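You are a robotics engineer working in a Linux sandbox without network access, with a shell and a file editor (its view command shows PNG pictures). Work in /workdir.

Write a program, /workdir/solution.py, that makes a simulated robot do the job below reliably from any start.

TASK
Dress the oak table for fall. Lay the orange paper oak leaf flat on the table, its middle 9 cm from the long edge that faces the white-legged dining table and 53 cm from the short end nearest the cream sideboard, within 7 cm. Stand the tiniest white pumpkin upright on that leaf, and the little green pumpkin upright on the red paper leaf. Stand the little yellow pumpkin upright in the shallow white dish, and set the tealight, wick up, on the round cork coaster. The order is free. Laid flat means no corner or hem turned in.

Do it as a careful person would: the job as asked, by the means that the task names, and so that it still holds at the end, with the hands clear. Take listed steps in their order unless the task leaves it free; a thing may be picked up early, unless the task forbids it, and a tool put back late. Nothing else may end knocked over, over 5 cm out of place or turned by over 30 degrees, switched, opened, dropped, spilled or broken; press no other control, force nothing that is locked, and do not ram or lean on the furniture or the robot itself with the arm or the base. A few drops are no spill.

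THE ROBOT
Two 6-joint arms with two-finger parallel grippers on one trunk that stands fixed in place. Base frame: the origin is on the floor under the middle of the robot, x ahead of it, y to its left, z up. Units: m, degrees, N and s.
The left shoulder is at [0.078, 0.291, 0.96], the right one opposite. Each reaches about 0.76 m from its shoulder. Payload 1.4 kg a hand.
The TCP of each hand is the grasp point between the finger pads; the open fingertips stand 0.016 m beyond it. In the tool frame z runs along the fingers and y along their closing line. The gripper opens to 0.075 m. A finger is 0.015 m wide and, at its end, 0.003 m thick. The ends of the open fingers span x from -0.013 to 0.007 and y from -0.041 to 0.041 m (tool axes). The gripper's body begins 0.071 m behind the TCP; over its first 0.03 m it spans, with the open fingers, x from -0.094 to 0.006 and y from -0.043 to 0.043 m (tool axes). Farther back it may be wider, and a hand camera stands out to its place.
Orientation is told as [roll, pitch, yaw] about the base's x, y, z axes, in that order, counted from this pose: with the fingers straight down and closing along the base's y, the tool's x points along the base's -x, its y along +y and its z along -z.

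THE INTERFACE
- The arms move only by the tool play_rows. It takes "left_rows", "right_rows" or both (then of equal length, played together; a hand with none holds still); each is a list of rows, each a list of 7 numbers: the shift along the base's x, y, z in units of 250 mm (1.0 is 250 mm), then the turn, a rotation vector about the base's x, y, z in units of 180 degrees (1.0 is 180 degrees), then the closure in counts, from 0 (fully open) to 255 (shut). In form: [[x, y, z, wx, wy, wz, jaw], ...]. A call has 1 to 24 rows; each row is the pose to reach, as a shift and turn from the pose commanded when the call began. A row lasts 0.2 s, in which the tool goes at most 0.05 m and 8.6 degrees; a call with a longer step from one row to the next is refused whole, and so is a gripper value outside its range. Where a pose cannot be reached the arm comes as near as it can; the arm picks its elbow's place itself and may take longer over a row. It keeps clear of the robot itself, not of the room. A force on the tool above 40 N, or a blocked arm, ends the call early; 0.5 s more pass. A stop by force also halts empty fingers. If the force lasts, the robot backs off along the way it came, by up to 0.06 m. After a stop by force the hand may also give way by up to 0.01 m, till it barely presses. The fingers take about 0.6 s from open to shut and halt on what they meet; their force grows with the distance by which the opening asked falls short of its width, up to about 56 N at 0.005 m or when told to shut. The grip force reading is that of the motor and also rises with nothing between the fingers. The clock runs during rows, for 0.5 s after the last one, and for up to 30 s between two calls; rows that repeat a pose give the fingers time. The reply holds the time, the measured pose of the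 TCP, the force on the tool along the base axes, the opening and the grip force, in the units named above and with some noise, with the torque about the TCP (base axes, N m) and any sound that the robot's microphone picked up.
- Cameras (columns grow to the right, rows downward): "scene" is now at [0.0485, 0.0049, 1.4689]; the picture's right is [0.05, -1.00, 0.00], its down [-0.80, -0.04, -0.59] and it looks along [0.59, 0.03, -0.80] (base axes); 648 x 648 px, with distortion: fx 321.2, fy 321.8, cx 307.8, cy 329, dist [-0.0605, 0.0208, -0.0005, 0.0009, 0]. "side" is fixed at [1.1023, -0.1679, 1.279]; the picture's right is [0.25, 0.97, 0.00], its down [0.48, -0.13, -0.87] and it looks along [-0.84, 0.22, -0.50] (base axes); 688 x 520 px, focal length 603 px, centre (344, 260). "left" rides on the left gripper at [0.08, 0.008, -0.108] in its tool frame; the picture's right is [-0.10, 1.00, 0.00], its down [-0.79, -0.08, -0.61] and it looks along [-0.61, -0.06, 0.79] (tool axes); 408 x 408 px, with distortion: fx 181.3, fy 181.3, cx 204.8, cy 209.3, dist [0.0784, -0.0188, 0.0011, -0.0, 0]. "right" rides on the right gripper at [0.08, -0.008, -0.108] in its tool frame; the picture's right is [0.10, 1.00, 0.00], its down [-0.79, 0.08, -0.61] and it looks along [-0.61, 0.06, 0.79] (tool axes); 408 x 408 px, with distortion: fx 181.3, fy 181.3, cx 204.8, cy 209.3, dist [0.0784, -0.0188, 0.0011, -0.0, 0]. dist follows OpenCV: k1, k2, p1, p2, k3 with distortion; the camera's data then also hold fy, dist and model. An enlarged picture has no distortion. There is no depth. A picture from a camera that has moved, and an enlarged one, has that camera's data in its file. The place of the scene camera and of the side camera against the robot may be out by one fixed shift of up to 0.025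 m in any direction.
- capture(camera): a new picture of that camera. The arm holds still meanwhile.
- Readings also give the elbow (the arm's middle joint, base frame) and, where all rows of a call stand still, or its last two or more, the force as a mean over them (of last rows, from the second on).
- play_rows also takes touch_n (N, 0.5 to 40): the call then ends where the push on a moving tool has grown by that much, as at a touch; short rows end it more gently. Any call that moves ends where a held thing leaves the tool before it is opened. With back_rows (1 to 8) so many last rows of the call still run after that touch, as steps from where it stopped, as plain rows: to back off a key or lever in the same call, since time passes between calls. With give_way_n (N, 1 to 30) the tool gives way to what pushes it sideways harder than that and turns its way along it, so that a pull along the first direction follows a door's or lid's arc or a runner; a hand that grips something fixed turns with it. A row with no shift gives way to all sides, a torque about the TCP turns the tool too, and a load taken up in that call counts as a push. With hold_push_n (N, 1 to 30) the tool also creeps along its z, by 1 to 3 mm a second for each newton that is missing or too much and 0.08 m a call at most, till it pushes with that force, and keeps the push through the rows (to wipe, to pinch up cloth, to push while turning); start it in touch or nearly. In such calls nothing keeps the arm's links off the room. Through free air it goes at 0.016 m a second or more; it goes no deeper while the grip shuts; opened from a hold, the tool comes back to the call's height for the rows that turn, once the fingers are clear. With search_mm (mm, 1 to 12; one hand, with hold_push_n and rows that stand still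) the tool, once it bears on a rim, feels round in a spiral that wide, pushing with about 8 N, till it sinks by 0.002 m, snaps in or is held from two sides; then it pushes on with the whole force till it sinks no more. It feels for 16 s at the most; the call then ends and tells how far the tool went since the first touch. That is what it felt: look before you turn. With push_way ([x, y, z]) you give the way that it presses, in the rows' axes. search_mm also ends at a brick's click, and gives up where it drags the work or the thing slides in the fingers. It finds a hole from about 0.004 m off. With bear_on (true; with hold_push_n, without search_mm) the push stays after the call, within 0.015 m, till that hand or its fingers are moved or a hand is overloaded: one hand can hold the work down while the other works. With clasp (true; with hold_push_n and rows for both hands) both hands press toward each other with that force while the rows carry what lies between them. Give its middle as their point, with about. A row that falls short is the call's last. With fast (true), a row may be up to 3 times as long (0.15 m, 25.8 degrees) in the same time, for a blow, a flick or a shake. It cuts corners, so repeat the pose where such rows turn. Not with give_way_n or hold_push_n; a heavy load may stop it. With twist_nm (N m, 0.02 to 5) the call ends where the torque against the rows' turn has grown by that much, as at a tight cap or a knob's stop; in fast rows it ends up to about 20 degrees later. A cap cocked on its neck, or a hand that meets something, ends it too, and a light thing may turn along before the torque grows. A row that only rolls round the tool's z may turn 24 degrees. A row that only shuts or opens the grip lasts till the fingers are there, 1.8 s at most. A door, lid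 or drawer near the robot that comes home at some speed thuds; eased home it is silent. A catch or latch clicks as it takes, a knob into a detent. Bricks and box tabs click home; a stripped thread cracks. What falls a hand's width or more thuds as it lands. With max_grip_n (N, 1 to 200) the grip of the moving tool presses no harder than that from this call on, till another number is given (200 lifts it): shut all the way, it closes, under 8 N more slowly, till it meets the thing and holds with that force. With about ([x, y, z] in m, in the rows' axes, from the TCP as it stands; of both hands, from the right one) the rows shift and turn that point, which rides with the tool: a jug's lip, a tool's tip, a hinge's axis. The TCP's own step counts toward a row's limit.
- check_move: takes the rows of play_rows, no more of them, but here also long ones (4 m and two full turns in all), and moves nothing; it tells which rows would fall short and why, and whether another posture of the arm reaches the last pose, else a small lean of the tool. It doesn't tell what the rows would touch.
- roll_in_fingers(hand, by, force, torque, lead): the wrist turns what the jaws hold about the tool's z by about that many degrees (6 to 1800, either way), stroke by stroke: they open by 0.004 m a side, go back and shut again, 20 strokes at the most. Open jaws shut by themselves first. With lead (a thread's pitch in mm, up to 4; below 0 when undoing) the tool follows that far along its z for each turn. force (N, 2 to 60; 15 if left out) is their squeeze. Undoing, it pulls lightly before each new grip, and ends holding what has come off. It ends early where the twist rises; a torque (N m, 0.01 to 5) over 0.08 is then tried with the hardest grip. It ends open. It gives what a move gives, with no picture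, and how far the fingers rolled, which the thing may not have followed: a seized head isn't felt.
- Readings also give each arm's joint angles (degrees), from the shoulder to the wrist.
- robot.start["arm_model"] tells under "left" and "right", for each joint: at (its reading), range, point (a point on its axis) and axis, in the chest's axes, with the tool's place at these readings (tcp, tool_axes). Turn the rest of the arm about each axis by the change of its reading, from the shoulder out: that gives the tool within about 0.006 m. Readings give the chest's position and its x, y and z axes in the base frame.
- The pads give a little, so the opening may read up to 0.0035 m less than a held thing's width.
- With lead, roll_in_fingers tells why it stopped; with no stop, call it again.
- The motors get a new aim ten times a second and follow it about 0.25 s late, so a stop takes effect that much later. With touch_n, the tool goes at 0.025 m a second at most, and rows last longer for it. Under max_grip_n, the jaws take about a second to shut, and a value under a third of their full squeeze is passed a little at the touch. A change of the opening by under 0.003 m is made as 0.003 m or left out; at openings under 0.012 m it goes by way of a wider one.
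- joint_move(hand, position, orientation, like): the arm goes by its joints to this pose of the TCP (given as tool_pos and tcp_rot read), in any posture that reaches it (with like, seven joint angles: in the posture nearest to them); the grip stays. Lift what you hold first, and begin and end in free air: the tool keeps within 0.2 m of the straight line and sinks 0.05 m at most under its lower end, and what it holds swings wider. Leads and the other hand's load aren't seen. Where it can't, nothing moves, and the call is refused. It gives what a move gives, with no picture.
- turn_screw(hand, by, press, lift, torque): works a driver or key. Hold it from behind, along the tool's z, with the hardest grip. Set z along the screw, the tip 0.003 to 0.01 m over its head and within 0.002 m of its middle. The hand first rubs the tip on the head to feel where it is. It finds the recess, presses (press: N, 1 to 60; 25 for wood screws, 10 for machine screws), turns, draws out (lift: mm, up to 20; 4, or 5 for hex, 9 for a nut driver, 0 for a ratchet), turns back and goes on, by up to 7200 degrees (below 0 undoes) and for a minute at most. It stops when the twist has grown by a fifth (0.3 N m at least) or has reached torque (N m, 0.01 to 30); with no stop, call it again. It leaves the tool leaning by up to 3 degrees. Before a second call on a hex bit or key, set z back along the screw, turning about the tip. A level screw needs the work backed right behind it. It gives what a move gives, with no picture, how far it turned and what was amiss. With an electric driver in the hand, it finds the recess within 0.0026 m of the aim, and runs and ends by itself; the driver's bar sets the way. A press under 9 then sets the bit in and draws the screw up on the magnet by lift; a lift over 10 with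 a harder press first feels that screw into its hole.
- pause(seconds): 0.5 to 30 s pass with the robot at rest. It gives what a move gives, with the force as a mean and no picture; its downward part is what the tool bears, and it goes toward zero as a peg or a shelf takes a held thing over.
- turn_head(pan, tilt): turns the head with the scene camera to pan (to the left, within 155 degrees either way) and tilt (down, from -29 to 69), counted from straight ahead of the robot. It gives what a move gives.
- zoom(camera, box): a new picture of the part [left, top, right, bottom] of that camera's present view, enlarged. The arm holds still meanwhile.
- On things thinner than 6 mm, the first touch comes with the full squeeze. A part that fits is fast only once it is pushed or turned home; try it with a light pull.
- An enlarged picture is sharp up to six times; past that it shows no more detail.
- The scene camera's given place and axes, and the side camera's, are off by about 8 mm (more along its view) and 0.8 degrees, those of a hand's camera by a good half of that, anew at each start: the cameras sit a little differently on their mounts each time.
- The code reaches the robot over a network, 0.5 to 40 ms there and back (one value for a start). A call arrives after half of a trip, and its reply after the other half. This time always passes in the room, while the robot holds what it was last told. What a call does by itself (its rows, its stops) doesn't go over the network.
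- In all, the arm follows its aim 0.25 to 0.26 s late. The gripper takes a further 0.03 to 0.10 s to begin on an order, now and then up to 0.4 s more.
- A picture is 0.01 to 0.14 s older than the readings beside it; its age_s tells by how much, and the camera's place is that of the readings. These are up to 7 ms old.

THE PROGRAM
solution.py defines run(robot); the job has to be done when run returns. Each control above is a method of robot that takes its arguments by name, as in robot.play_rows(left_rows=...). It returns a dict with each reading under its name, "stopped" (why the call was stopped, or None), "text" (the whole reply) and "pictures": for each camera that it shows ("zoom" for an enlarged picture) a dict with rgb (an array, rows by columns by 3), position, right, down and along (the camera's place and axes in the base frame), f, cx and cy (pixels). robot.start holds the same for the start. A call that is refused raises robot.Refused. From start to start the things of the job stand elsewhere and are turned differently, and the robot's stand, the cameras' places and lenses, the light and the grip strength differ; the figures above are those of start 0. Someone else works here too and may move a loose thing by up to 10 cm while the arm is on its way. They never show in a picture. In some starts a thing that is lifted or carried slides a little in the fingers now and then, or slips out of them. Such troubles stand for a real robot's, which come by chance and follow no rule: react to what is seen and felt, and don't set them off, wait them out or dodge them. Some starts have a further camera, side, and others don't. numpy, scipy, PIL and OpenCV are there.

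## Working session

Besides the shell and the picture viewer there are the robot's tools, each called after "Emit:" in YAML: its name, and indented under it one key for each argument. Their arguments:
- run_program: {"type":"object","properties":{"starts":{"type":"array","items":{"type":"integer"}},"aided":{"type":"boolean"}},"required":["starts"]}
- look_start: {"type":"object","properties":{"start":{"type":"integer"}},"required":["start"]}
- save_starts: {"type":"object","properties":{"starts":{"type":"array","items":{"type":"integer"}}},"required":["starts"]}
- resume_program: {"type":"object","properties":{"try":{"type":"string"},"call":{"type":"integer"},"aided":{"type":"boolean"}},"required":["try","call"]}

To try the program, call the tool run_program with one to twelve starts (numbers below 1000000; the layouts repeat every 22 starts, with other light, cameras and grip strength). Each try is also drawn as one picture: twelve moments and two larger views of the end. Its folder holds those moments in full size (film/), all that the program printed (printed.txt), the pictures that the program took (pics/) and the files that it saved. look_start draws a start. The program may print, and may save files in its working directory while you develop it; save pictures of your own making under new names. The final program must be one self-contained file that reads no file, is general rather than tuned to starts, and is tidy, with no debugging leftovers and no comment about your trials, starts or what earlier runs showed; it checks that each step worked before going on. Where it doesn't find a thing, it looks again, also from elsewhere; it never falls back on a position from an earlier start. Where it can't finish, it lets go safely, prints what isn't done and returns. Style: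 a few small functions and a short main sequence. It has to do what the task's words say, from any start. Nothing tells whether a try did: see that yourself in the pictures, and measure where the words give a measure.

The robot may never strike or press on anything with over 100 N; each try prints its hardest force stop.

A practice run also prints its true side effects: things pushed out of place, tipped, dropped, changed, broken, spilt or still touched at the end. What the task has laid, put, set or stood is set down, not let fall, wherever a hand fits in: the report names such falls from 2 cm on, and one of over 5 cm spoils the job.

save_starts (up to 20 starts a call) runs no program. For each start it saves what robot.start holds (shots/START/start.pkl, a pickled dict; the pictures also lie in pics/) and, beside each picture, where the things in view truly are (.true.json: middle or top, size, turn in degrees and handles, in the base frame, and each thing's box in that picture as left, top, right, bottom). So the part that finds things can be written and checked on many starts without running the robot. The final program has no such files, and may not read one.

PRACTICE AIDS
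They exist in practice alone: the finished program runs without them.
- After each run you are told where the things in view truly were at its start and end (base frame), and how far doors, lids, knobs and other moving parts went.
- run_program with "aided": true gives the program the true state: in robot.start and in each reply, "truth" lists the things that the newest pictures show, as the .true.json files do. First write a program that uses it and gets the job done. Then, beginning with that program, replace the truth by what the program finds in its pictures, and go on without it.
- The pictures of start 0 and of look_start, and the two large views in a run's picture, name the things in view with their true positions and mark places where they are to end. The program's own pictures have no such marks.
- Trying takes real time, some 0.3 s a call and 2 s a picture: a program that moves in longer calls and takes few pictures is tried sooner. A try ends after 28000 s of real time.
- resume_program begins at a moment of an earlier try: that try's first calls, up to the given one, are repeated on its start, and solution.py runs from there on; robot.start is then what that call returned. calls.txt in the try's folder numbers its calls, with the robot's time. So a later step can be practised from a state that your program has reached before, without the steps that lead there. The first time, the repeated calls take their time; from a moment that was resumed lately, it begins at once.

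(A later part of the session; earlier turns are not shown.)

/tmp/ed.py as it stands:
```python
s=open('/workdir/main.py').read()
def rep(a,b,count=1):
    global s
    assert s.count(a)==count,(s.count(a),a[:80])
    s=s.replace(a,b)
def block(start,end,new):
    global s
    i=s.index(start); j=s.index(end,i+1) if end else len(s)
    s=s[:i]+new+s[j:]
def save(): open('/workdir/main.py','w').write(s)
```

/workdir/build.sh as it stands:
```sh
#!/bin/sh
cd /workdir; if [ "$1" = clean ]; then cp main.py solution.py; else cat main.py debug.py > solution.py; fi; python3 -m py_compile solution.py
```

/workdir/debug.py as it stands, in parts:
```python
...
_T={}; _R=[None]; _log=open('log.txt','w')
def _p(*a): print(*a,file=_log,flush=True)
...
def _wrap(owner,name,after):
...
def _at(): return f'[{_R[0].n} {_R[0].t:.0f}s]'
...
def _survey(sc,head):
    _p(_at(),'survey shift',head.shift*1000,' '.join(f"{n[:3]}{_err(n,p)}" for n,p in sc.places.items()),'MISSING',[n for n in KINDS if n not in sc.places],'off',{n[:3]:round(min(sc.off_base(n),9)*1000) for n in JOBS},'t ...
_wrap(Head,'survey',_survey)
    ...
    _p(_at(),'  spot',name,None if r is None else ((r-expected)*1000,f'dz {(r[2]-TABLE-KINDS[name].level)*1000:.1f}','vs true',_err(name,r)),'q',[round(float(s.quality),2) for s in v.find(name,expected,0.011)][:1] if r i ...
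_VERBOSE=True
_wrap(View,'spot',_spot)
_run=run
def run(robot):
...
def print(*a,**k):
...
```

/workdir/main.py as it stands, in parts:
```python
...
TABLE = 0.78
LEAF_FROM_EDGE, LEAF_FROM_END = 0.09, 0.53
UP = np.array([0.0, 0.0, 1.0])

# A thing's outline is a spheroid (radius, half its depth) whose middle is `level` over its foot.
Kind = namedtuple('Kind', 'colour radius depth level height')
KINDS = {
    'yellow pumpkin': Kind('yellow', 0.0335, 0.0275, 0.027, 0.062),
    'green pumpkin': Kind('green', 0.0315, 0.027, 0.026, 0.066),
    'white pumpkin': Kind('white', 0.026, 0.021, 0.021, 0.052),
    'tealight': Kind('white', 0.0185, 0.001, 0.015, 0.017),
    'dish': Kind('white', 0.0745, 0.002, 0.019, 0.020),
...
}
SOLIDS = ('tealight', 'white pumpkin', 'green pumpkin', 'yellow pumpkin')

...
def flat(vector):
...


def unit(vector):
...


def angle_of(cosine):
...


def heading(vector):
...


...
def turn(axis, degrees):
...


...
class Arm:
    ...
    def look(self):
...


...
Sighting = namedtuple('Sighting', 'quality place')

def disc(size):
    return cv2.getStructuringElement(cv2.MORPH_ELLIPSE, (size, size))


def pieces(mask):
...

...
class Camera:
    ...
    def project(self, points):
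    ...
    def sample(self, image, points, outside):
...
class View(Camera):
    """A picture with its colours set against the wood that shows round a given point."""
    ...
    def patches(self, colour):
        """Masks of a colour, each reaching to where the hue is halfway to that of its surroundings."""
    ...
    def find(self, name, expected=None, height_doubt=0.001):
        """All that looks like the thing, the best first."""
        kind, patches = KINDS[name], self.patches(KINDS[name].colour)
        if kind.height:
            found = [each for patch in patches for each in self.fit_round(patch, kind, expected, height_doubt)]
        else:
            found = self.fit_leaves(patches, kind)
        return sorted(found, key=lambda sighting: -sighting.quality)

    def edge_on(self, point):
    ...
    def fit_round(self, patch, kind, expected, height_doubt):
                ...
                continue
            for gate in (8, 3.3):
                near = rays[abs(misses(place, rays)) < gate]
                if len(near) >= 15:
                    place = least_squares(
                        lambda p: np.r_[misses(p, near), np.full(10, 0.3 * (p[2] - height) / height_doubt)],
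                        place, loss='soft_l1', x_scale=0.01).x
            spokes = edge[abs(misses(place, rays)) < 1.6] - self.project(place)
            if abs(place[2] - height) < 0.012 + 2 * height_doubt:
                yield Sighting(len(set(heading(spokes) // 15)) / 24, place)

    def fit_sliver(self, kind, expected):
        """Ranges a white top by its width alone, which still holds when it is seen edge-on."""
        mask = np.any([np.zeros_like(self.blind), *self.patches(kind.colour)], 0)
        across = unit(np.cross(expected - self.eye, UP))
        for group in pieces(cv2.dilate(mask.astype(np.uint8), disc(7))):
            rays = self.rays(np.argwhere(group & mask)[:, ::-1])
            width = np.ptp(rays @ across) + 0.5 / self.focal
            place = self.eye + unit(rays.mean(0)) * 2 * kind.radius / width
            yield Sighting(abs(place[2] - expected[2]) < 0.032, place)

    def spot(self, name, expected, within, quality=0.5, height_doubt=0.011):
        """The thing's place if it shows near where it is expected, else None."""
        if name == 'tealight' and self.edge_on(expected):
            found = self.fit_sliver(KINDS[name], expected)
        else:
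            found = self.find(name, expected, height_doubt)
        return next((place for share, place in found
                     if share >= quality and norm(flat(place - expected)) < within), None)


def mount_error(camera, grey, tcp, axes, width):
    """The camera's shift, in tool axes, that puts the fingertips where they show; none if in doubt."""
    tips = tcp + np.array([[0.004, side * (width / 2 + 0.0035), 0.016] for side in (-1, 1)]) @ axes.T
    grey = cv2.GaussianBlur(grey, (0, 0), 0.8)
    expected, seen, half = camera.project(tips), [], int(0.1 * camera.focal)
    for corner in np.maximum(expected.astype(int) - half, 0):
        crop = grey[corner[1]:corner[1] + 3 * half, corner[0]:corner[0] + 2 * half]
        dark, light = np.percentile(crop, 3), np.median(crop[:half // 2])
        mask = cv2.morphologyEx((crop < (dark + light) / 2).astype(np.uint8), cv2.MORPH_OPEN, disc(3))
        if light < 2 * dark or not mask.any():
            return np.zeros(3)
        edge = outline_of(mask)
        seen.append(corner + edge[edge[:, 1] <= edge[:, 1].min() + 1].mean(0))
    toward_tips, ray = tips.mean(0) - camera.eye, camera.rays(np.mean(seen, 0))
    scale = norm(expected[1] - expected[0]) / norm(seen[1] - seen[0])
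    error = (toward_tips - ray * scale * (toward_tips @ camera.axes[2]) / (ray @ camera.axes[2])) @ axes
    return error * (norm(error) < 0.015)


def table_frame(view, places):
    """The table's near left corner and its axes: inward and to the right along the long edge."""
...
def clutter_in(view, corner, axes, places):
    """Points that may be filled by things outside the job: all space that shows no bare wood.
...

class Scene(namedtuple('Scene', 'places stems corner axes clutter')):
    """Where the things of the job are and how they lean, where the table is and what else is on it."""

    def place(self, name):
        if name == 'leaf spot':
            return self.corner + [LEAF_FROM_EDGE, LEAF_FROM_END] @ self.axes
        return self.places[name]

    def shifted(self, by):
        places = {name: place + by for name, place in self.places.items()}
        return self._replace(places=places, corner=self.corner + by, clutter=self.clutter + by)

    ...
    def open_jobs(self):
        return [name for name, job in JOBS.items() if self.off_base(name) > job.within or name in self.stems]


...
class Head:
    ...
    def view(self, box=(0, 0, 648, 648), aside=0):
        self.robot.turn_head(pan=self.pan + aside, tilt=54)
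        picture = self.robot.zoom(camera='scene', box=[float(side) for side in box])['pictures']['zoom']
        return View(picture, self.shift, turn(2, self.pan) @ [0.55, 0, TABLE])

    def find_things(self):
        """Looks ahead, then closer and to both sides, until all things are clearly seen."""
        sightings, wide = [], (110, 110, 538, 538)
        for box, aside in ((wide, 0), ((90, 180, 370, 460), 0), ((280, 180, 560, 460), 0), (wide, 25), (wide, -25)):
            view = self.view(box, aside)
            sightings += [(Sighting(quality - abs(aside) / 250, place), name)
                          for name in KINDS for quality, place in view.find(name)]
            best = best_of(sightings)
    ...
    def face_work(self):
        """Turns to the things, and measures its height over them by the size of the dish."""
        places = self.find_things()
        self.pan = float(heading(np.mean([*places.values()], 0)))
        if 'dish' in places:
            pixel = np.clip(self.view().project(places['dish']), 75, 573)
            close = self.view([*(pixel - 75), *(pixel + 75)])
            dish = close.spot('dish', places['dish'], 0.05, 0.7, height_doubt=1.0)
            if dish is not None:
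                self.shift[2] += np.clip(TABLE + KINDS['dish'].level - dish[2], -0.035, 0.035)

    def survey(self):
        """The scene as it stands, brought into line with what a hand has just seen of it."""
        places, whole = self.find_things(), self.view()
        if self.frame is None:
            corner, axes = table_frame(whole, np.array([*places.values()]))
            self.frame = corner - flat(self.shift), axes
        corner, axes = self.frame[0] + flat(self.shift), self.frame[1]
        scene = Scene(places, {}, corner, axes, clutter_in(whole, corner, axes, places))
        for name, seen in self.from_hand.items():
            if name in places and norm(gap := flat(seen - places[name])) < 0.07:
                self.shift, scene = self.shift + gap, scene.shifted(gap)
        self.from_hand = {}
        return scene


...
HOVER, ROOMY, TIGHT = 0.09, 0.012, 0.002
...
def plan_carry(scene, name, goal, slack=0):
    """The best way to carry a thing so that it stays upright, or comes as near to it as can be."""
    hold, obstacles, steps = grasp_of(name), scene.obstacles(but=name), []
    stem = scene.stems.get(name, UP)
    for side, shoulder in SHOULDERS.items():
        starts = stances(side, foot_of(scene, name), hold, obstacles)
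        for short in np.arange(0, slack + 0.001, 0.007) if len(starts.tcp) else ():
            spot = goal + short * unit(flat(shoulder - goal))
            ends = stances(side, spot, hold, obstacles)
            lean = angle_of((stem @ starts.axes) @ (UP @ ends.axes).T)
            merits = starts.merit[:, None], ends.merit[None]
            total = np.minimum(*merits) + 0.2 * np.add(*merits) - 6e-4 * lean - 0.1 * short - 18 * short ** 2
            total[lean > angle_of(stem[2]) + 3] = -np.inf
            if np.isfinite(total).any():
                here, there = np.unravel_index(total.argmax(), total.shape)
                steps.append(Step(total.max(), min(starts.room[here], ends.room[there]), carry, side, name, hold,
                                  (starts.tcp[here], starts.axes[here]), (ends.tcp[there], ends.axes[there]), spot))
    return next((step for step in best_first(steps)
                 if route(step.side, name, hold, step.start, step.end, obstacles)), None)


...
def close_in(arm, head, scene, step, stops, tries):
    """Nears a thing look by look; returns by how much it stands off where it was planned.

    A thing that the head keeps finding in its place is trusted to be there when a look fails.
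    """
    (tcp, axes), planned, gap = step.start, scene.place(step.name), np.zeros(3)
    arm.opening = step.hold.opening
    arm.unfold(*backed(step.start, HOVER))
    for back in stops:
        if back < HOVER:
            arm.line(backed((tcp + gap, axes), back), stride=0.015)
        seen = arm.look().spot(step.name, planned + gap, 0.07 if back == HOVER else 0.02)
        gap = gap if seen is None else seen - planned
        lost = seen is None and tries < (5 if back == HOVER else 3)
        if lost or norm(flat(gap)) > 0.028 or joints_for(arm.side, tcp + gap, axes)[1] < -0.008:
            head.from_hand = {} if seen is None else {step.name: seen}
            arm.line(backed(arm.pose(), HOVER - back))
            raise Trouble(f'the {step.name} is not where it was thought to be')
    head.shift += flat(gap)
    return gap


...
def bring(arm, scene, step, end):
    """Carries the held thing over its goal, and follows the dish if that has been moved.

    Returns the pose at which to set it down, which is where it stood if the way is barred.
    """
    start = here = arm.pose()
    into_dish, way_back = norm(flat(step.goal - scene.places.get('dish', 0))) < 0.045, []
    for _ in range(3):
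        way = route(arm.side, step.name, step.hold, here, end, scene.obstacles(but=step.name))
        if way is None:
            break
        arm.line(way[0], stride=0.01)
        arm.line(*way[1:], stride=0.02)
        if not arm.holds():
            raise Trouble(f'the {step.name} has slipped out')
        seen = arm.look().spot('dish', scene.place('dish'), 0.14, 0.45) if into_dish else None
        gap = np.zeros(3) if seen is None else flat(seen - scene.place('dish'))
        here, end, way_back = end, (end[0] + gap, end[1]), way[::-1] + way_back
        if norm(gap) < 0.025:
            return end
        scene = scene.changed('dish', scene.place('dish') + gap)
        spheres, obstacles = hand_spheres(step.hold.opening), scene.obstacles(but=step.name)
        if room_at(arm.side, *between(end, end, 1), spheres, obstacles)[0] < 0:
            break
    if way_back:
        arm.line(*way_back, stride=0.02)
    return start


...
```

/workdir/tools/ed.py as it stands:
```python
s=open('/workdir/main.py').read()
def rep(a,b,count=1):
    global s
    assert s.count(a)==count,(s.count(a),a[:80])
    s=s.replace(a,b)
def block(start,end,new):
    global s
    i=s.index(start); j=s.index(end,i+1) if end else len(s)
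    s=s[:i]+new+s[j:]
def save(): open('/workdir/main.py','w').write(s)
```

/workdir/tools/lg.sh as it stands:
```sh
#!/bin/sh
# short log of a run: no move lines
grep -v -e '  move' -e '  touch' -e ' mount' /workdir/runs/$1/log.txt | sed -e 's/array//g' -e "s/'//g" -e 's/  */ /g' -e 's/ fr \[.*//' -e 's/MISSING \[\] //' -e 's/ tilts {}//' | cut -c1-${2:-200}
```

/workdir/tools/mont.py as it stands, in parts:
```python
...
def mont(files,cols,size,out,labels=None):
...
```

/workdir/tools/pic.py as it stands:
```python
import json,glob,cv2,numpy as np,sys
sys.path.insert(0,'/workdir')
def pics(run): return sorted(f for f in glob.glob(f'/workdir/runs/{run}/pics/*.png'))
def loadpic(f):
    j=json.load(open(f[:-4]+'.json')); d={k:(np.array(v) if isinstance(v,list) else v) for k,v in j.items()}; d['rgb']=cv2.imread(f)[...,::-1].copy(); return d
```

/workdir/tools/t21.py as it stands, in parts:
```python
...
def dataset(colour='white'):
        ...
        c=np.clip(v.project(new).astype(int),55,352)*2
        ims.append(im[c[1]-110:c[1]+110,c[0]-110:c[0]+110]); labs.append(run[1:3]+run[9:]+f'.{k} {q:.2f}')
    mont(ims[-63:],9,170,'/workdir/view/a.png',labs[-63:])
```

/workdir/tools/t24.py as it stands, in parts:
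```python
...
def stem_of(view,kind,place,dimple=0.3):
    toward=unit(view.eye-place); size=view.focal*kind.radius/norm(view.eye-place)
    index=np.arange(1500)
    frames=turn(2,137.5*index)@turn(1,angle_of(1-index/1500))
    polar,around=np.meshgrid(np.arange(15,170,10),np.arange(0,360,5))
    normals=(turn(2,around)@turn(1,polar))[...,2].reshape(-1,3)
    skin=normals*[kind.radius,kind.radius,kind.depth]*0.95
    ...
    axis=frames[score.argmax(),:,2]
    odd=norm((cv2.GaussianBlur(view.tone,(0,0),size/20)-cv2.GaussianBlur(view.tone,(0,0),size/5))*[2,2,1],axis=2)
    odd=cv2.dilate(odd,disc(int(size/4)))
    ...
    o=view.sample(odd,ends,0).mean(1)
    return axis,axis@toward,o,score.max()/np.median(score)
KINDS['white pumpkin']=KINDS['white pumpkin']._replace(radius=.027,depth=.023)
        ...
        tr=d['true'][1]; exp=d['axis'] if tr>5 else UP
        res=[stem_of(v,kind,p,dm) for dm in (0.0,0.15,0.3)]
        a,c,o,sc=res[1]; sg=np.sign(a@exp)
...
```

View /workdir/view/a.png

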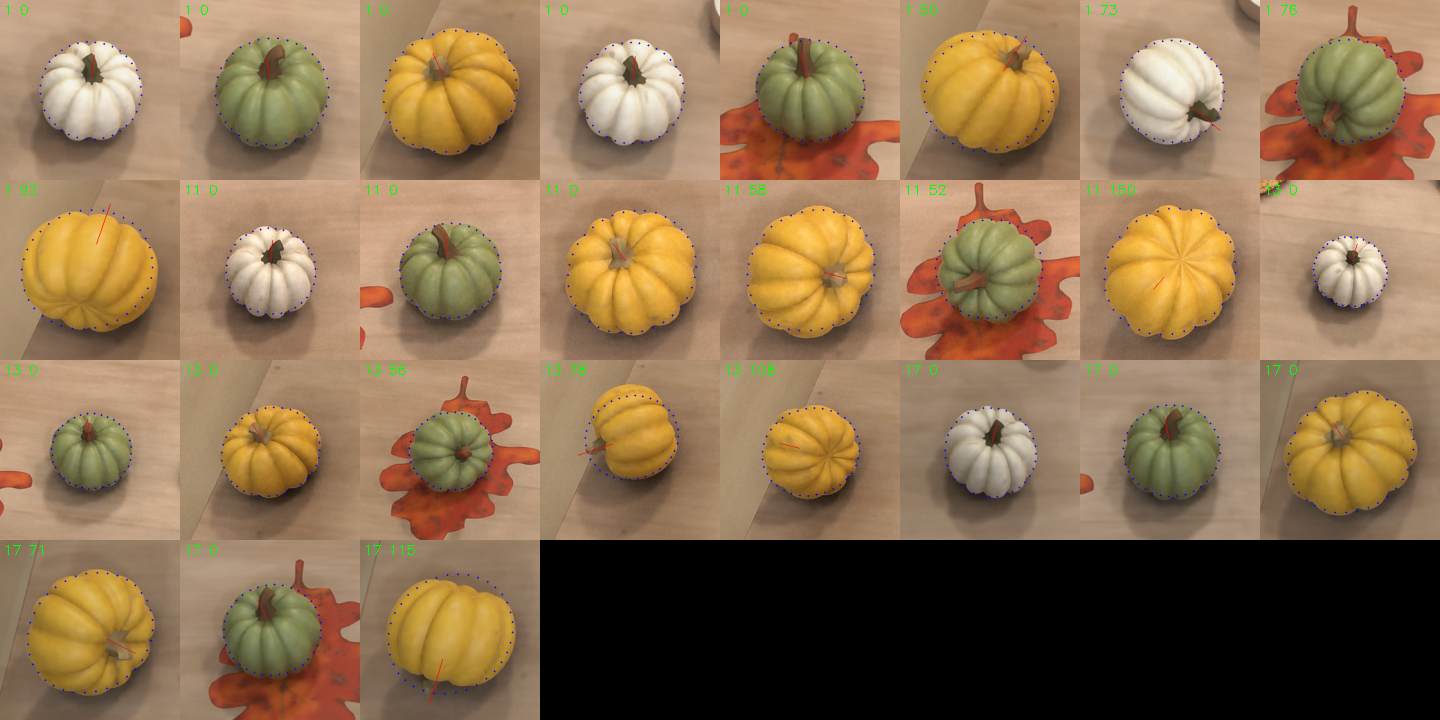

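```bash
cd /workdir/tools && python3 - <<'E'
s=open('t24.py').read()
i=s.index("    odd=norm("); j=s.index("    return axis,axis@toward")
s=s[:i]+'''    across=np.arange(-0.015,0.0151,0.001)[:,None]*unit(np.cross(axis,toward))
    o=[]
    for end in (axis,-axis):
        strip=view.sample(view.tone,place+np.linspace(0.85*kind.depth,kind.height-kind.level-0.003,8)[:,None,None]*end+across,0)
        strip=cv2.blur(strip,(4,1))
        o.append(np.minimum(norm(strip[:,10:-10]-strip[:,:-20],axis=2),norm(strip[:,10:-10]-strip[:,20:],axis=2)).mean(0).max())
    o=np.array(o)
'''+s[j:]
s=s.replace("for dm in (0.0,0.15,0.3)]","for dm in (0.3,)]").replace("res[1]","res[0]")
open('t25.py','w').write(s)
E
python3 t25.py | cut -d' ' -f1,2 --complement | sed -e 's/.*true/true/'
```

```text
true 0 est [0] err 0.0 face 0.86 odd right/wrong [1.09 0.1 ] peak 2.6
true 0 est [2] err 2.0 face 0.8 odd right/wrong [0.6  0.18] peak 3.5
true 0 est [0] err 0.0 face 0.81 odd right/wrong [0.53 0.35] peak 5.0
true 0 est [3] err 4.0 face 0.86 odd right/wrong [1.07 0.1 ] peak 2.7
true 0 est [4] err 4.0 face 0.77 odd right/wrong [0.63 0.19] peak 3.8
true 50 est [45] err 4.0 face 0.56 odd right/wrong [0.58 0.12] peak 4.4
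true 73 est [77] err 29.0 face 0.47 odd right/wrong [0.89 0.14] peak 3.5
true 76 est [82] err 4.0 face 0.65 odd right/wrong [0.29 0.17] peak 4.0
true 92 est [78] err 19.0 face -0.28 odd right/wrong [0.29 0.13] peak 5.0
true 0 est [0] err 0.0 face 0.85 odd right/wrong [1.19 0.11] peak 2.9
true 0 est [0] err 0.0 face 0.77 odd right/wrong [0.56 0.22] peak 4.1
true 0 est [2] err 2.0 face 0.88 odd right/wrong [0.47 0.27] peak 5.2
true 58 est [56] err 13.0 face 0.86 odd right/wrong [0.43 0.23] peak 4.8
true 52 est [60] err 15.0 face 0.87 odd right/wrong [0.38 0.12] peak 4.9
true 150 est [150] err 47.0 face -0.95 odd right/wrong [0.12 0.18] peak 6.2
true 0 est [0] err 0.0 face 0.83 odd right/wrong [0.91 0.13] peak 2.6
true 0 est [2] err 2.0 face 0.77 odd right/wrong [0.38 0.19] peak 3.8
true 0 est [2] err 2.0 face 0.8 odd right/wrong [0.54 0.18] peak 4.1
true 56 est [55] err 7.0 face 0.92 odd right/wrong [0.42 0.21] peak 3.3
true 78 est [77] err 6.0 face 0.14 odd right/wrong [0.19 0.16] peak 3.2
true 108 est [108] err 2.0 face -0.77 odd right/wrong [0.27 0.12] peak 4.9
true 0 est [4] err 5.0 face 0.85 odd right/wrong [1.25 0.15] peak 2.9
true 0 est [0] err 0.0 face 0.79 odd right/wrong [0.67 0.12] peak 3.7
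true 0 est [0] err 0.0 face 0.88 odd right/wrong [0.5  0.16] peak 4.9
true 71 est [74] err 4.0 face 0.68 odd right/wrong [0.43 0.21] peak 4.5
true 0 est [2] err 2.0 face 0.79 odd right/wrong [0.58 0.13] peak 3.5
true 115 est [107] err 13.0 face -0.03 odd right/wrong [0.19 0.05] peak 3.5
```

```bash
cd /workdir/tools && cat > e1.py <<'E'
exec(open('/workdir/tools/ed.py').read())
rep("Kind('white', 0.026, 0.021, 0.021, 0.052)","Kind('white', 0.027, 0.023, 0.021, 0.052)")
rep("Kind('green', 0.0315, 0.027, 0.026, 0.066)","Kind('green', 0.0325, 0.028, 0.026, 0.066)")
rep("SOLIDS = ('tealight', 'white pumpkin', 'green pumpkin', 'yellow pumpkin')","PUMPKINS = ('white pumpkin', 'green pumpkin', 'yellow pumpkin')\nSOLIDS = ('tealight', *PUMPKINS)")
rep("""            if abs(place[2] - height) < 0.012 + 2 * height_doubt:
                yield Sighting(len(set(heading(spokes) // 15)) / 24, place)
""","""            on_table = abs(place[2] - height) < 0.012 + 2 * height_doubt
            yield Sighting(on_table * len(set(heading(spokes) // 15)) / 24, place)
""")
block("    def fit_sliver(","def mount_error(",'''    def fit_sliver(self, kind, expected):
        """Ranges a white top by its width alone, which still holds when it is seen edge-on."""
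        mask = np.any([np.zeros_like(self.blind), *self.patches(kind.colour)], 0)
        across = unit(np.cross(expected - self.eye, UP))
        for group in pieces(cv2.dilate(mask.astype(np.uint8), disc(7))):
            rays = self.rays(np.argwhere(group & mask)[:, ::-1])
            width = np.ptp(rays @ across) + 0.5 / self.focal
            yield Sighting(1, self.eye + unit(rays.mean(0)) * 2 * kind.radius / width)

    def fit_rim(self, kind, place, stem=UP):
        """Moves a pumpkin's outline to where the tone steps most, which holds in shadow too."""
        squash = np.eye(3) - (1 - kind.depth / kind.radius) * np.outer(stem, stem)
        across = unit(np.cross(place - self.eye, UP))
        ways = [across, unit(np.cross(across, place - self.eye)), 15 * (place - self.eye)]
        for size in (0.002, 0.0007):
            sight = np.linalg.solve(squash, place - self.eye)
            circle = Rotation.from_rotvec(np.radians(np.c_[0:360:10]) * unit(sight)).apply(unit(np.cross(sight, UP)))
            rim = circle @ squash / np.sqrt(kind.radius ** -2 - norm(sight) ** -2)
            places = place + size * np.mgrid[-7:8, -7:8, -7:8].reshape(3, -1).T @ ways
            outer, inner = (self.sample(self.tone, places[:, None] + scale * rim, 0) for scale in (1.06, 0.94))
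            scores = np.tanh(norm((outer - inner) * [13, 7, 3], axis=2)).mean(1)
            place = places[scores.argmax()]
        return Sighting(scores.max() - 0.1, place)

    def spot(self, name, expected, within, stem=UP):
        """The thing's place as a hand sees it, if it shows near where it is expected; else None."""
        kind, found = KINDS[name], self.find(name, expected, height_doubt=0.011)
        if name == 'tealight' and self.edge_on(expected):
            found = self.fit_sliver(kind, expected)
        elif name in PUMPKINS:
            guesses = [self.eye + unit(place - self.eye) * norm(expected - self.eye) for _, place in found]
            found = by_quality(self.fit_rim(kind, guess, stem) for guess in guesses
                               if norm(guess - expected) < within + 0.015)
        return next((place for quality, place in found if quality > 0.45
                     and norm(flat(place - expected)) < within and abs(place[2] - expected[2]) < 0.034), None)

    def rib_axis(self, kind, place):
        """The axis of a pumpkin: the one whose meridians follow the ribs best."""
        frames = turn(2, 137.5 * np.arange(1500)) @ turn(1, angle_of(np.linspace(1, 0, 1500)))
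        polar, around = np.meshgrid(np.arange(15, 170, 10), np.arange(0, 360, 5))
        normals = (turn(2, around) @ turn(1, polar))[..., 2].reshape(-1, 3)
        skin = 0.95 * normals * [kind.radius, kind.radius, kind.depth] * (1 - 0.3 * UP * normals ** 8)
        size = self.focal * kind.radius / norm(self.eye - place)
        fine, coarse = (cv2.GaussianBlur(self.tone[..., 2], (0, 0), size / part) for part in (30, 10))
        ribs = self.sample(np.clip(fine - coarse, -0.08, 0.08), place + skin @ frames.transpose(0, 2, 1), 0)
        shown = (unit(self.eye - place) @ frames @ normals.T > 0.4).reshape(-1, *polar.shape)
        meridians = (ribs.reshape(shown.shape) * shown).sum(2) ** 2 / (shown.sum(2) + 1)
        return frames[np.argmax(meridians.sum(1) / shown.sum((1, 2))), :, 2]

    def stem_of(self, kind, place):
        """The way that a pumpkin's stem points: to the end where a stalk stands out from its flanks."""
        place = self.fit_rim(kind, place).place
        axis, toward_eye = self.rib_axis(kind, place), unit(self.eye - place)
        across = np.linspace(-0.015, 0.015, 31)[:, None] * unit(np.cross(axis, toward_eye))
        stalk = np.linspace(0.85 * kind.depth, kind.height - kind.level - 0.003, 8)[:, None, None]

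        def contrast(end):
            strip = cv2.blur(self.sample(self.tone, place + stalk * end + across, 0), (4, 1))
            flanks = norm(strip[:, 10:-10] - [strip[:, :-20], strip[:, 20:]], axis=3)
            return flanks.min(0).mean(0).max() - 0.05 * end @ toward_eye

        return UP if axis[2] > 0.9 else max(axis, -axis, key=contrast)


''')
rep("        return sorted(found, key=lambda sighting: -sighting.quality)\n","        return by_quality(found)\n")
rep("def disc(size):","def by_quality(sightings):\n    return sorted(sightings, key=lambda sighting: -sighting.quality)\n\n\ndef disc(size):")
save()
E
cp ../main.py ../old3.py; python3 e1.py
cat > t26.py <<'E'
from t21 import *
import time
D=dataset(sys.argv[1]); ims=[];labs=[]; seq=[]; false=[]
for run,k,name,p,T,side in D:
    v=View(p,0,T); kind=KINDS[name]
    if k==0: seq.append([]); E=T
    t=time.time(); new=v.spot(name,E,.07 if k==0 else .02); t=time.time()-t
    allq=[v.fit_rim(kind,v.eye+unit(pl-v.eye)*norm(E-v.eye)) for _,pl in v.find(name,E,.011)]
    false+=[(round(float(q),2),run,k,((pl-E)*1000).round()) for q,pl in allq if (new is None or norm(pl-new)>.012) and norm(pl-E)<.1 and abs(pl[2]-E[2])<.034]
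    q=max([q for q,pl in allq if new is not None and norm(pl-new)<.003],default=0)
    im=cv2.resize(p['rgb'][...,::-1],None,fx=2,fy=2,interpolation=cv2.INTER_CUBIC)
    if new is not None:
        E=new; seq[-1].append((new,unit(new-v.eye),norm(new-v.eye)))
        for x in v.project(rim(v,kind,new,1)): cv2.circle(im,tuple(int(t) for t in x*2+.5),1,(255,0,0),-1)
    else: print(run,k,'NONE')
    c=np.clip(v.project(E).astype(int),70,337)*2
    ims.append(im[c[1]-140:c[1]+140,c[0]-140:c[0]+140]); labs.append(run[1:3]+run[9:]+f'.{k} {q:.2f}')
d=np.array([[(s[-1][0]-s[0][0])@s[0][1], norm(np.cross(s[-1][0]-s[0][0],s[0][1])), (s[-1][0]-s[1][0])@s[0][1],s[0][2]-s[-1][2]] for s in seq if len(s)==3])*1000
print(len(d),'mean',d.mean(0),'sd',d.std(0),'t',t); print(*sorted(false,key=lambda x:-x[0])[:6],sep='\n')
mont(ims[-88:],11,135,'/workdir/view/a.png',labs[-88:])
E
python3 t26.py white; python3 t26.py yellow; python3 t26.py green
```

```text
013_start20 1 NONE
014_start4 1 NONE
015_start13 0 NONE
17 mean [ 0.2  3.5 -0.5 58.8] sd [2.2 2.  1.8 7.7] t 0.38962817192077637
(0.74, '013_start20', 1, array([ 86., -20.,  -4.]))
(0.74, '013_start20', 1, array([ 86., -20.,  -4.]))
(0.74, '013_start20', 1, array([ 85., -21.,  -3.]))
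(0.7, '014_start6', 2, array([-69.,  62.,  31.]))
(0.69, '014_start6', 2, array([-69.,  61.,  31.]))
(0.69, '014_start6', 2, array([-69.,  64.,  31.]))
013_start10 1 NONE
014_start19 1 NONE
21 mean [-0.3  3.4 -0.1 53.8] sd [2.4 1.8 1.4 4.6] t 0.0784459114074707
(0.9, '013_start10', 1, array([-53., -10.,   2.]))
(0.9, '014_start19', 1, array([-58., -18.,   0.]))
015_start11 1 NONE
26 mean [ 2.   4.3  0.9 52.1] sd [3.5 2.2 2.9 8.8] t 0.05993318557739258
(0.84, '015_start11', 1, array([ 18., -11.,  26.]))
(0.84, '015_start11', 1, array([ 18., -12.,  26.]))
(0.84, '015_start11', 1, array([ 18., -11.,  26.]))
(0.51, '013_start19', 2, array([50.,  5., 26.]))
(0.51, '014_start2', 2, array([ 50., -42.,  16.]))
(0.51, '014_start6', 1, array([69.,  6., 27.]))
```

View /workdir/view/a.png

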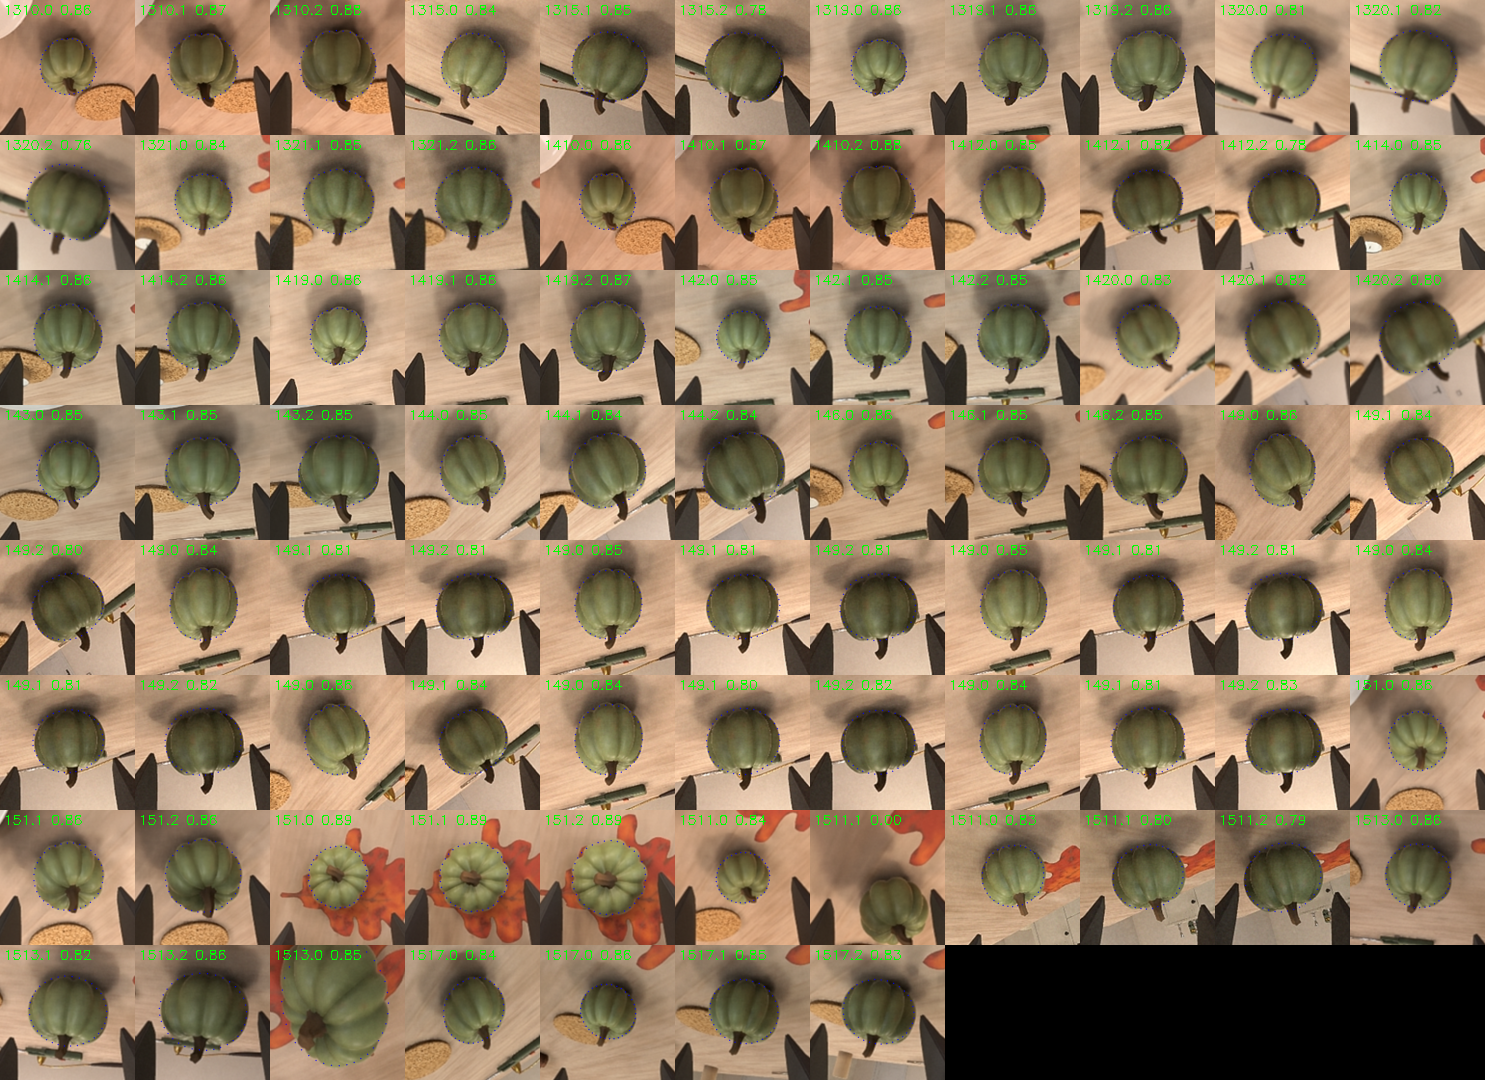

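```bash
cd /workdir/tools && cat > t27.py <<'E'
from t21 import *
D=dataset('white')
for run,k,name,p,T,side in D:
    if run=='015_start13' or (run=='014_start6' and k==2):
        v=View(p,0,T); kind=KINDS[name]; print(run,k,len(v.patches('white')))
        for q,pl in v.find(name,T,.011):
            g=v.eye+unit(pl-v.eye)*norm(T-v.eye); r=v.fit_rim(kind,g)
            if norm(g-T)<.1: print('  ',round(float(q),2),(pl-T)*1000,(g-T)*1000,round(float(r.quality),2),(r.place-T)*1000,v.project(r.place))
E
python3 t27.py
```

```text
014_start6 2 8
   0.79 [ 36.4  25.1 -15.2] [ 9.6  2.1 10.6] 0.73 [1.9 0.8 8.9] [201.6 192. ]
   0.75 [20.8 17.7 -3.3] [ 6.9  5.  10.5] 0.72 [2.3 0.8 9.4] [201.2 192.7]
   0.46 [-54.6 121.6  22.7] [-62.3  60.8  45.6] 0.7 [-66.3  66.   38.8] [350.  231.1]
   0.08 [612.6 701.3   0. ] [16.9 33.7 83. ] 0.57 [-13.2  15.   96. ] [238.1 335.9]
   0.0 [187.9  63.8   0. ] [ 43.5 -10.7  52.1] 0.53 [37.  -9.5 56.6] [151.4 262.9]
   0.0 [482.6 721.6   0. ] [ 4.  43.9 82.1] 0.57 [-11.7  16.8  96.5] [237.9 337.2]
   0.0 [538.2 692.4   0. ] [11.3 38.4 82.2] 0.58 [-11.6  17.3  95.9] [238.3 335.7]
015_start13 0 5
015_start13 0 12
   0.58 [ 10.2 -14.4 -11.5] [ -3.  -12.5  -2.5] 0.61 [-18.3  -8.3   3.4] [189.7 130.2]
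   0.54 [ 20.9 -18.4 -18.4] [ -3.  -14.7  -2.1] 0.61 [-18.5  -8.9   3.2] [189. 130.]
   0.0 [100.5 -83.9   0. ] [  9.1 -51.8  37.9] 0.34 [-22.5 -43.6  61.4] [153.3 195.1]
   0.0 [-69.3  -1.9  61.4] [ 10.9 -12.5  21.1] 0.32 [-46.9  12.8  30.1] [214.1 134.1]
```

```bash
cd /workdir/tools && cat > e2.py <<'E'
exec(open('/workdir/tools/ed.py').read())
block("    def spot(self","    def rib_axis(",'''    def spot(self, name, expected, within, stem=UP):
        """The thing's place as a hand sees it, if that is near where it is expected; else None."""
        kind, found = KINDS[name], self.find(name, expected, height_doubt=0.011)
        if name == 'tealight' and self.edge_on(expected):
            found = self.fit_sliver(kind, expected)
        elif name in PUMPKINS:
            guesses = [self.eye + unit(place - self.eye) * norm(expected - self.eye) for _, place in found]
            found = [self.fit_rim(kind, guess, stem) for guess in (expected, *guesses)
                     if norm(guess - expected) < 0.12]
        found = by_quality(Sighting(quality - 2 * norm(place - expected), place) for quality, place in found
                           if quality > 0.45 and abs(place[2] - expected[2]) < 0.034)
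        return found[0].place if found and norm(flat(found[0].place - expected)) < within else None

''')
rep("""            pixel = np.clip(self.view().project(places['dish']), 75, 573)
            close = self.view([*(pixel - 75), *(pixel + 75)])
            dish = close.spot('dish', places['dish'], 0.05, 0.7, height_doubt=1.0)
            if dish is not None:
                self.shift[2] += np.clip(TABLE + KINDS['dish'].level - dish[2], -0.035, 0.035)
""","""            close = self.close_up(self.view(), places['dish'], 75)
            for quality, dish in close.find('dish', height_doubt=1.0)[:1]:
                self.shift[2] += (quality > 0.7) * np.clip(TABLE + KINDS['dish'].level - dish[2], -0.035, 0.035)
""")
rep("""        self.robot.turn_head(pan=self.pan + aside, tilt=54)
        picture = self.robot.zoom(camera='scene', box=[float(side) for side in box])['pictures']['zoom']
        return View(picture, self.shift, turn(2, self.pan) @ [0.55, 0, TABLE])
""","""        self.robot.turn_head(pan=self.pan + aside, tilt=54)
        return self.zoom(box)

    def zoom(self, box):
        picture = self.robot.zoom(camera='scene', box=[float(side) for side in box])['pictures']['zoom']
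        return View(picture, self.shift, turn(2, self.pan) @ [0.55, 0, TABLE])

    def close_up(self, whole, place, half=54):
        pixel = np.clip(whole.project(place), half, 648 - half)
        return self.zoom([*(pixel - half), *(pixel + half)])
""")
rep("""        scene = Scene(places, {}, corner, axes, clutter_in(whole, corner, axes, places))
""","""        stems = {name: self.close_up(whole, places[name]).stem_of(KINDS[name], places[name])
                 for name in PUMPKINS if name in places}
        tipped = {name: stem for name, stem in stems.items() if angle_of(stem[2]) > TIPPED}
        scene = Scene(places, tipped, corner, axes, clutter_in(whole, corner, axes, places))
""")
rep("return UP if axis[2] > 0.9 else max(axis, -axis, key=contrast)","return axis if angle_of(axis[2]) < TIPPED else max(axis, -axis, key=contrast)")
rep("LEAF_FROM_EDGE, LEAF_FROM_END = 0.09, 0.53\n","LEAF_FROM_EDGE, LEAF_FROM_END = 0.09, 0.53\nTIPPED = 25\n")
rep("""        seen = arm.look().spot(step.name, planned + gap, 0.07 if back == HOVER else 0.02)
""","""        seen = arm.look().spot(step.name, planned + gap, 0.07 if back == HOVER else 0.02, scene.stem(step.name))
""")
rep("spot('dish', scene.place('dish'), 0.14, 0.45)","spot('dish', scene.place('dish'), 0.14)")
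rep("    stem = scene.stems.get(name, UP)\n","    stem = scene.stem(name)\n")
rep("""    def shifted(self, by):""","""    def stem(self, name):
        return self.tipped.get(name, UP)

    def shifted(self, by):""")
rep("'places stems corner axes clutter'","'places tipped corner axes clutter'")
rep("or name in self.stems]","or name in self.tipped]")
save()
E
python3 e2.py; for c in white yellow green; do python3 t26.py $c | head -5; done; cd ..; python3 - <<'E'
s=open('/workdir/debug.py').read()
s=s.replace("""'tilts',{n[:3]:t[1] for n,t in _T.items() if t[1]})""","""'tilts',{n[:3]:t[1] for n,t in _T.items() if t[1]},'tipped',{n[:3]:int(angle_of(a[2])) for n,a in sc.tipped.items()})""")
s=s.replace("_VERBOSE=True\n","""_VERBOSE=True
_wrap(View,'stem_of',lambda r,v,kind,place:_p(_at(),'  stem',kind.colour,(r*100).round(),int(angle_of(r[2]))))
""")
open('/workdir/debug.py','w').write(s)
E
sed -i "s/-e ' mount'/-e ' mount' -e '  stem'/; s/ tilts {}\/\//  *tilts {} tipped {}\/\//" tools/lg.sh; cat tools/lg.sh; ./build.sh
```

```text
013_start20 1 NONE
014_start4 1 NONE
015_start1 1 NONE
17 mean [ 0.6  3.3 -0.2 58.4] sd [1.9 1.8 1.4 7.4] t 0.5793983936309814
(0.74, '013_start20', 1, array([ 86., -20.,  -4.]))
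013_start10 1 NONE
014_start19 1 NONE
21 mean [-0.3  3.3 -0.2 53.9] sd [2.4 1.8 1.2 4.3] t 0.12813448905944824
(0.9, '013_start10', 1, array([-53., -10.,   2.]))
(0.9, '014_start19', 1, array([-58., -18.,   0.]))
015_start11 1 NONE
26 mean [ 2.4  4.2  1.  51.7] sd [3.2 2.2 2.8 8.8] t 0.1197657585144043
(0.84, '015_start11', 1, array([ 18., -11.,  26.]))
(0.84, '015_start11', 1, array([ 18., -12.,  26.]))
(0.84, '015_start11', 1, array([ 18., -11.,  26.]))
#!/bin/sh
# short log of a run: no move lines
grep -v -e '  move' -e '  touch' -e ' mount' -e '  stem' /workdir/runs/$1/log.txt | sed -e 's/array//g' -e "s/'//g" -e 's/  */ /g' -e 's/ fr \[.*//' -e 's/MISSING \[\] //' -e 's/  *tilts {} tipped {}//' | cut -c1-${2:-200}
```

```bash
cd /workdir && tools/lg.sh 014_start4 230 | grep -e survey -e STEP -e PRINT; python3 tools/res.py 014
```

```text
[30 34s] survey shift [0. 0. 7.3] yel[-10. -1.] gre[-11. 3.] whi[-6. 3.] dis[-7. 2.] coa oak[-0. 2.] red[-11. -1.] tea[-6. 6.] off {tea: 165, gre: 132, oak: 178, whi: 347, yel: 162} tilts {}
[46 64s] survey shift [ 3.5 -2.9 7.3] yel[-6. -4.] gre[-8. 0.] whi[-2. 0.] dis[-3. -1.] coa[-4. 2.] oak[ 3. -1.] red[-8. -4.] tea[ 5. -1.] off {tea: 170, gre: 131, oak: 178, whi: 347, yel: 162} tilts {}
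[46 64s] STEP carry green pumpkin left room 24 tilt 50 roll 30 from [700. 115. 807.1] to [657.1 235.9 780. ]
[77 110s] survey shift [10.4 -4. 7.3] yel[ 1. -5.] gre[-1. -2.] whi[ 5. -1.] dis[ 3. -2.] coa[3. 1.] oak[10. -2.] tea[5. 2.] red[-8. -7.] off {tea: 165, gre: 7, oak: 178, whi: 347, yel: 162} tilts {}
[77 110s] STEP slide oak leaf right room 24 tilt 20 roll 0 from [ 475.1 -327.9 794. ] to [ 476.4 -173.1 780. ]
[104 155s] survey shift [10.4 -4. 7.3] yel[ 1. -5.] gre[-1. -2.] whi[ 4. -1.] dis[ 3. -2.] coa[3. 1.] oak[ 5. -1.] red[-8. -7.] tea[12. -2.] off {tea: 169, gre: 7, oak: 5, whi: 189, yel: 162} tilts {}
[104 155s] STEP carry white pumpkin right room 24 tilt 35 roll 0 from [597.3 -25.8 803.7] to [ 481.1 -171.1 780. ]
PRINT Trouble: the white pumpkin is not where it was thought to be
[125 196s] survey shift [10.4 -4. 7.3] yel[ 1. -5.] gre[-1. -2.] dis[ 3. -2.] coa[3. 1.] whi[ 2. -1.] oak[ 4. -0.] red[-8. -7.] MISSING [tealight] off {tea: 9000, gre: 7, oak: 5, whi: 208, yel: 162} tilts {}
[137 234s] STEP carry white pumpkin left room 24 tilt 40 roll 0 from [565.6 20.1 803.9] to [ 480.5 -170.4 780. ]
[172 292s] survey shift [ 12.9 -13.1 7.3] yel[ 3. -14.] gre[ 2. -12.] whi[ 9. -9.] dis[ 6. -11.] coa[ 5. -9.] oak[ 7. -10.] tea[ 14. -11.] red[ -5. -16.] off {tea: 170, gre: 7, oak: 7, whi: 8, yel: 162} tilts {}
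[172 292s] STEP carry yellow pumpkin left room 16 tilt 20 roll 0 from [444.3 267. 810.9] to [485.7 109. 786. ]
[202 338s] survey shift [ 4.3 -0.2 7.3] yel[-3. 2.] gre[-7. 1.] whi[0. 4.] dis[-3. 2.] coa[-3. 4.] oak[-1. 3.] red[-14. -3.] tea[-2. 5.] off {tea: 165, gre: 7, oak: 7, whi: 7, yel: 4} tilts {}
[202 338s] STEP carry tealight right room 8 tilt 50 roll 0 from [ 710.7 -162.6 796. ] to [687.6 -4.7 786. ]
PRINT Trouble: the tealight is not where it was thought to be
[219 367s] survey shift [ 4.3 -0.2 7.3] yel[-3. 2.] gre[-7. 1.] whi[0. 4.] dis[-3. 2.] coa[-3. 4.] oak[-2. 3.] tea[-2. 5.] red[-14. -3.] off {tea: 165, gre: 7, oak: 7, whi: 8, yel: 4} tilts {}
[219 367s] STEP carry tealight right room 4 tilt 52 roll 0 from [ 710.5 -162.7 795.7] to [694. -1.8 786. ]
PRINT Trouble: the tealight is not where it was thought to be
[236 397s] survey shift [ 4.3 -0.2 7.3] yel[-3. 2.] gre[-7. 1.] whi[0. 4.] dis[-3. 2.] coa[-3. 4.] oak[-2. 3.] tea[-2. 5.] red[-14. -3.] off {tea: 165, gre: 7, oak: 7, whi: 8, yel: 4} tilts {}
[236 397s] STEP carry tealight right room 8 tilt 50 roll 0 from [ 710.7 -162.6 795.9] to [687.6 -4.8 786. ]
PRINT Trouble: the tealight is not where it was thought to be
[253 426s] survey shift [ 4.3 -0.2 7.3] yel[-2. 2.] gre[-7. 1.] whi[0. 4.] dis[-3. 2.] coa[-3. 4.] oak[-2. 3.] red[-14. -3.] tea[-2. 5.] off {tea: 165, gre: 7, oak: 7, whi: 8, yel: 4} tilts {}
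[253 426s] STEP carry tealight right room 4 tilt 52 roll 0 from [ 710.5 -162.6 795.7] to [694. -1.7 786. ]
PRINT Trouble: the tealight is not where it was thought to be
[270 456s] survey shift [ 4.3 -0.2 7.3] yel[-2. 1.] gre[-7. 1.] whi[0. 4.] dis[-3. 2.] coa[-3. 4.] oak[-2. 3.] tea[-2. 5.] red[-14. -3.] off {tea: 165, gre: 7, oak: 7, whi: 8, yel: 4} tilts {}
[270 456s] STEP carry tealight right room 8 tilt 50 roll 0 from [ 710.6 -161. 796. ] to [687.7 -4.8 786. ]
PRINT Trouble: the tealight is not where it was thought to be
[287 486s] survey shift [ 4.3 -0.2 7.3] yel[-2. 2.] gre[-7. 1.] whi[0. 4.] dis[-3. 2.] coa[-3. 4.] oak[-2. 3.] tea[-2. 5.] red[-14. -3.] off {tea: 165, gre: 7, oak: 7, whi: 8, yel: 4} tilts {}
[287 486s] STEP carry tealight right room 8 tilt 50 roll 0 from [ 710.6 -162.5 796. ] to [687.7 -4.7 786. ]
[328 542s] survey shift [15.2 -3. 7.3] yel[ 8. -2.] gre[ 4. -1.] whi[11. 1.] dis[ 8. -1.] coa[7. 2.] oak[10. -0.] red[-3. -6.] MISSING [tealight] off {tea: 9000, gre: 7, oak: 7, whi: 7, yel: 4} tilts {}
PRINT The table is dressed.
start2 gre.l30 tea.r48 !moved tea.r48 oak~.r25 whi.r20 yel.l20 | {tea:11,gre:13,oak:11,whi:7,yel:3}tilts{}
start3 gre.l35 oak~.r15 whi.r25 yel.l20 tea.r46 tea.l50(10) | {tea:14,gre:9,oak:35,whi:13,yel:2}tilts{}
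start4 gre.l50r30 oak~.r20 whi.r35 !moved miss['tealight'] whi.l40 yel.l20 tea.r50(8) !moved tea.r52(4) !moved tea.r50(8) !moved tea.r52(4) !moved tea.r50(8) !moved tea.r50(8) miss['tealight'] | {tea:9000,gre:7,oak:7,whi:7,yel:4}tilts{}
start6 tea.r46 !moved tea.l46 gre.l35 oak~.r20 whi.r20 yel.l20 !moved yel.l20 | {tea:5,gre:23,oak:18,whi:13,yel:2}tilts{}
start9 tea.r44 gre.l50r30 !moved gre.l50 !moved gre.l50 !moved gre.l50 !moved gre.l50 !moved gre.l50r30 !moved gre.l50 !moved gre.l50 !moved oak~.r20 whi.r20 yel.l20 | {tea:11,gre:148,oak:36,whi:8,yel:5}tilts{}
start10 gre.l20 yel.l20 oak~.r48(7) whi.r35 tea~.r68r-90(9) !moved tea~.r68r-90(9) !moved tea~.r68r-90(9) !moved tea~.r68r-90(9) !moved tea~.r68r-90(9) !moved tea~.r68r-90(9) !moved tea~.r68r-90(9) !moved tea~.r68r-90(9) !moved | {tea:218,gre:9,oak:16,whi:7,yel:2}tilts{}
start12 tea.l48 !moved tea.l48 gre.l48r15 oak~.r20 whi.l30 !slip whi.r20 yel.l20 | {tea:27,gre:11,oak:7,whi:4,yel:6}tilts{whi:56}
start14 tea.r42 gre.l25 oak~.r20 whi.r20 yel.l20 | {tea:6,gre:2,oak:13,whi:5,yel:5}tilts{}
start19 tea.l20 gre.l20 oak~.l30 whi.l20 yel.l5 !moved miss['yellow pumpkin'] | {tea:4,gre:13,oak:11,whi:2,yel:9000}tilts{}
start20 oak~.r20 whi.r15 yel.l20 gre.l56r30(10) tea.r52(4) !moved tea.r52(5) | {tea:16,gre:26,oak:11,whi:16,yel:3}tilts{}
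```

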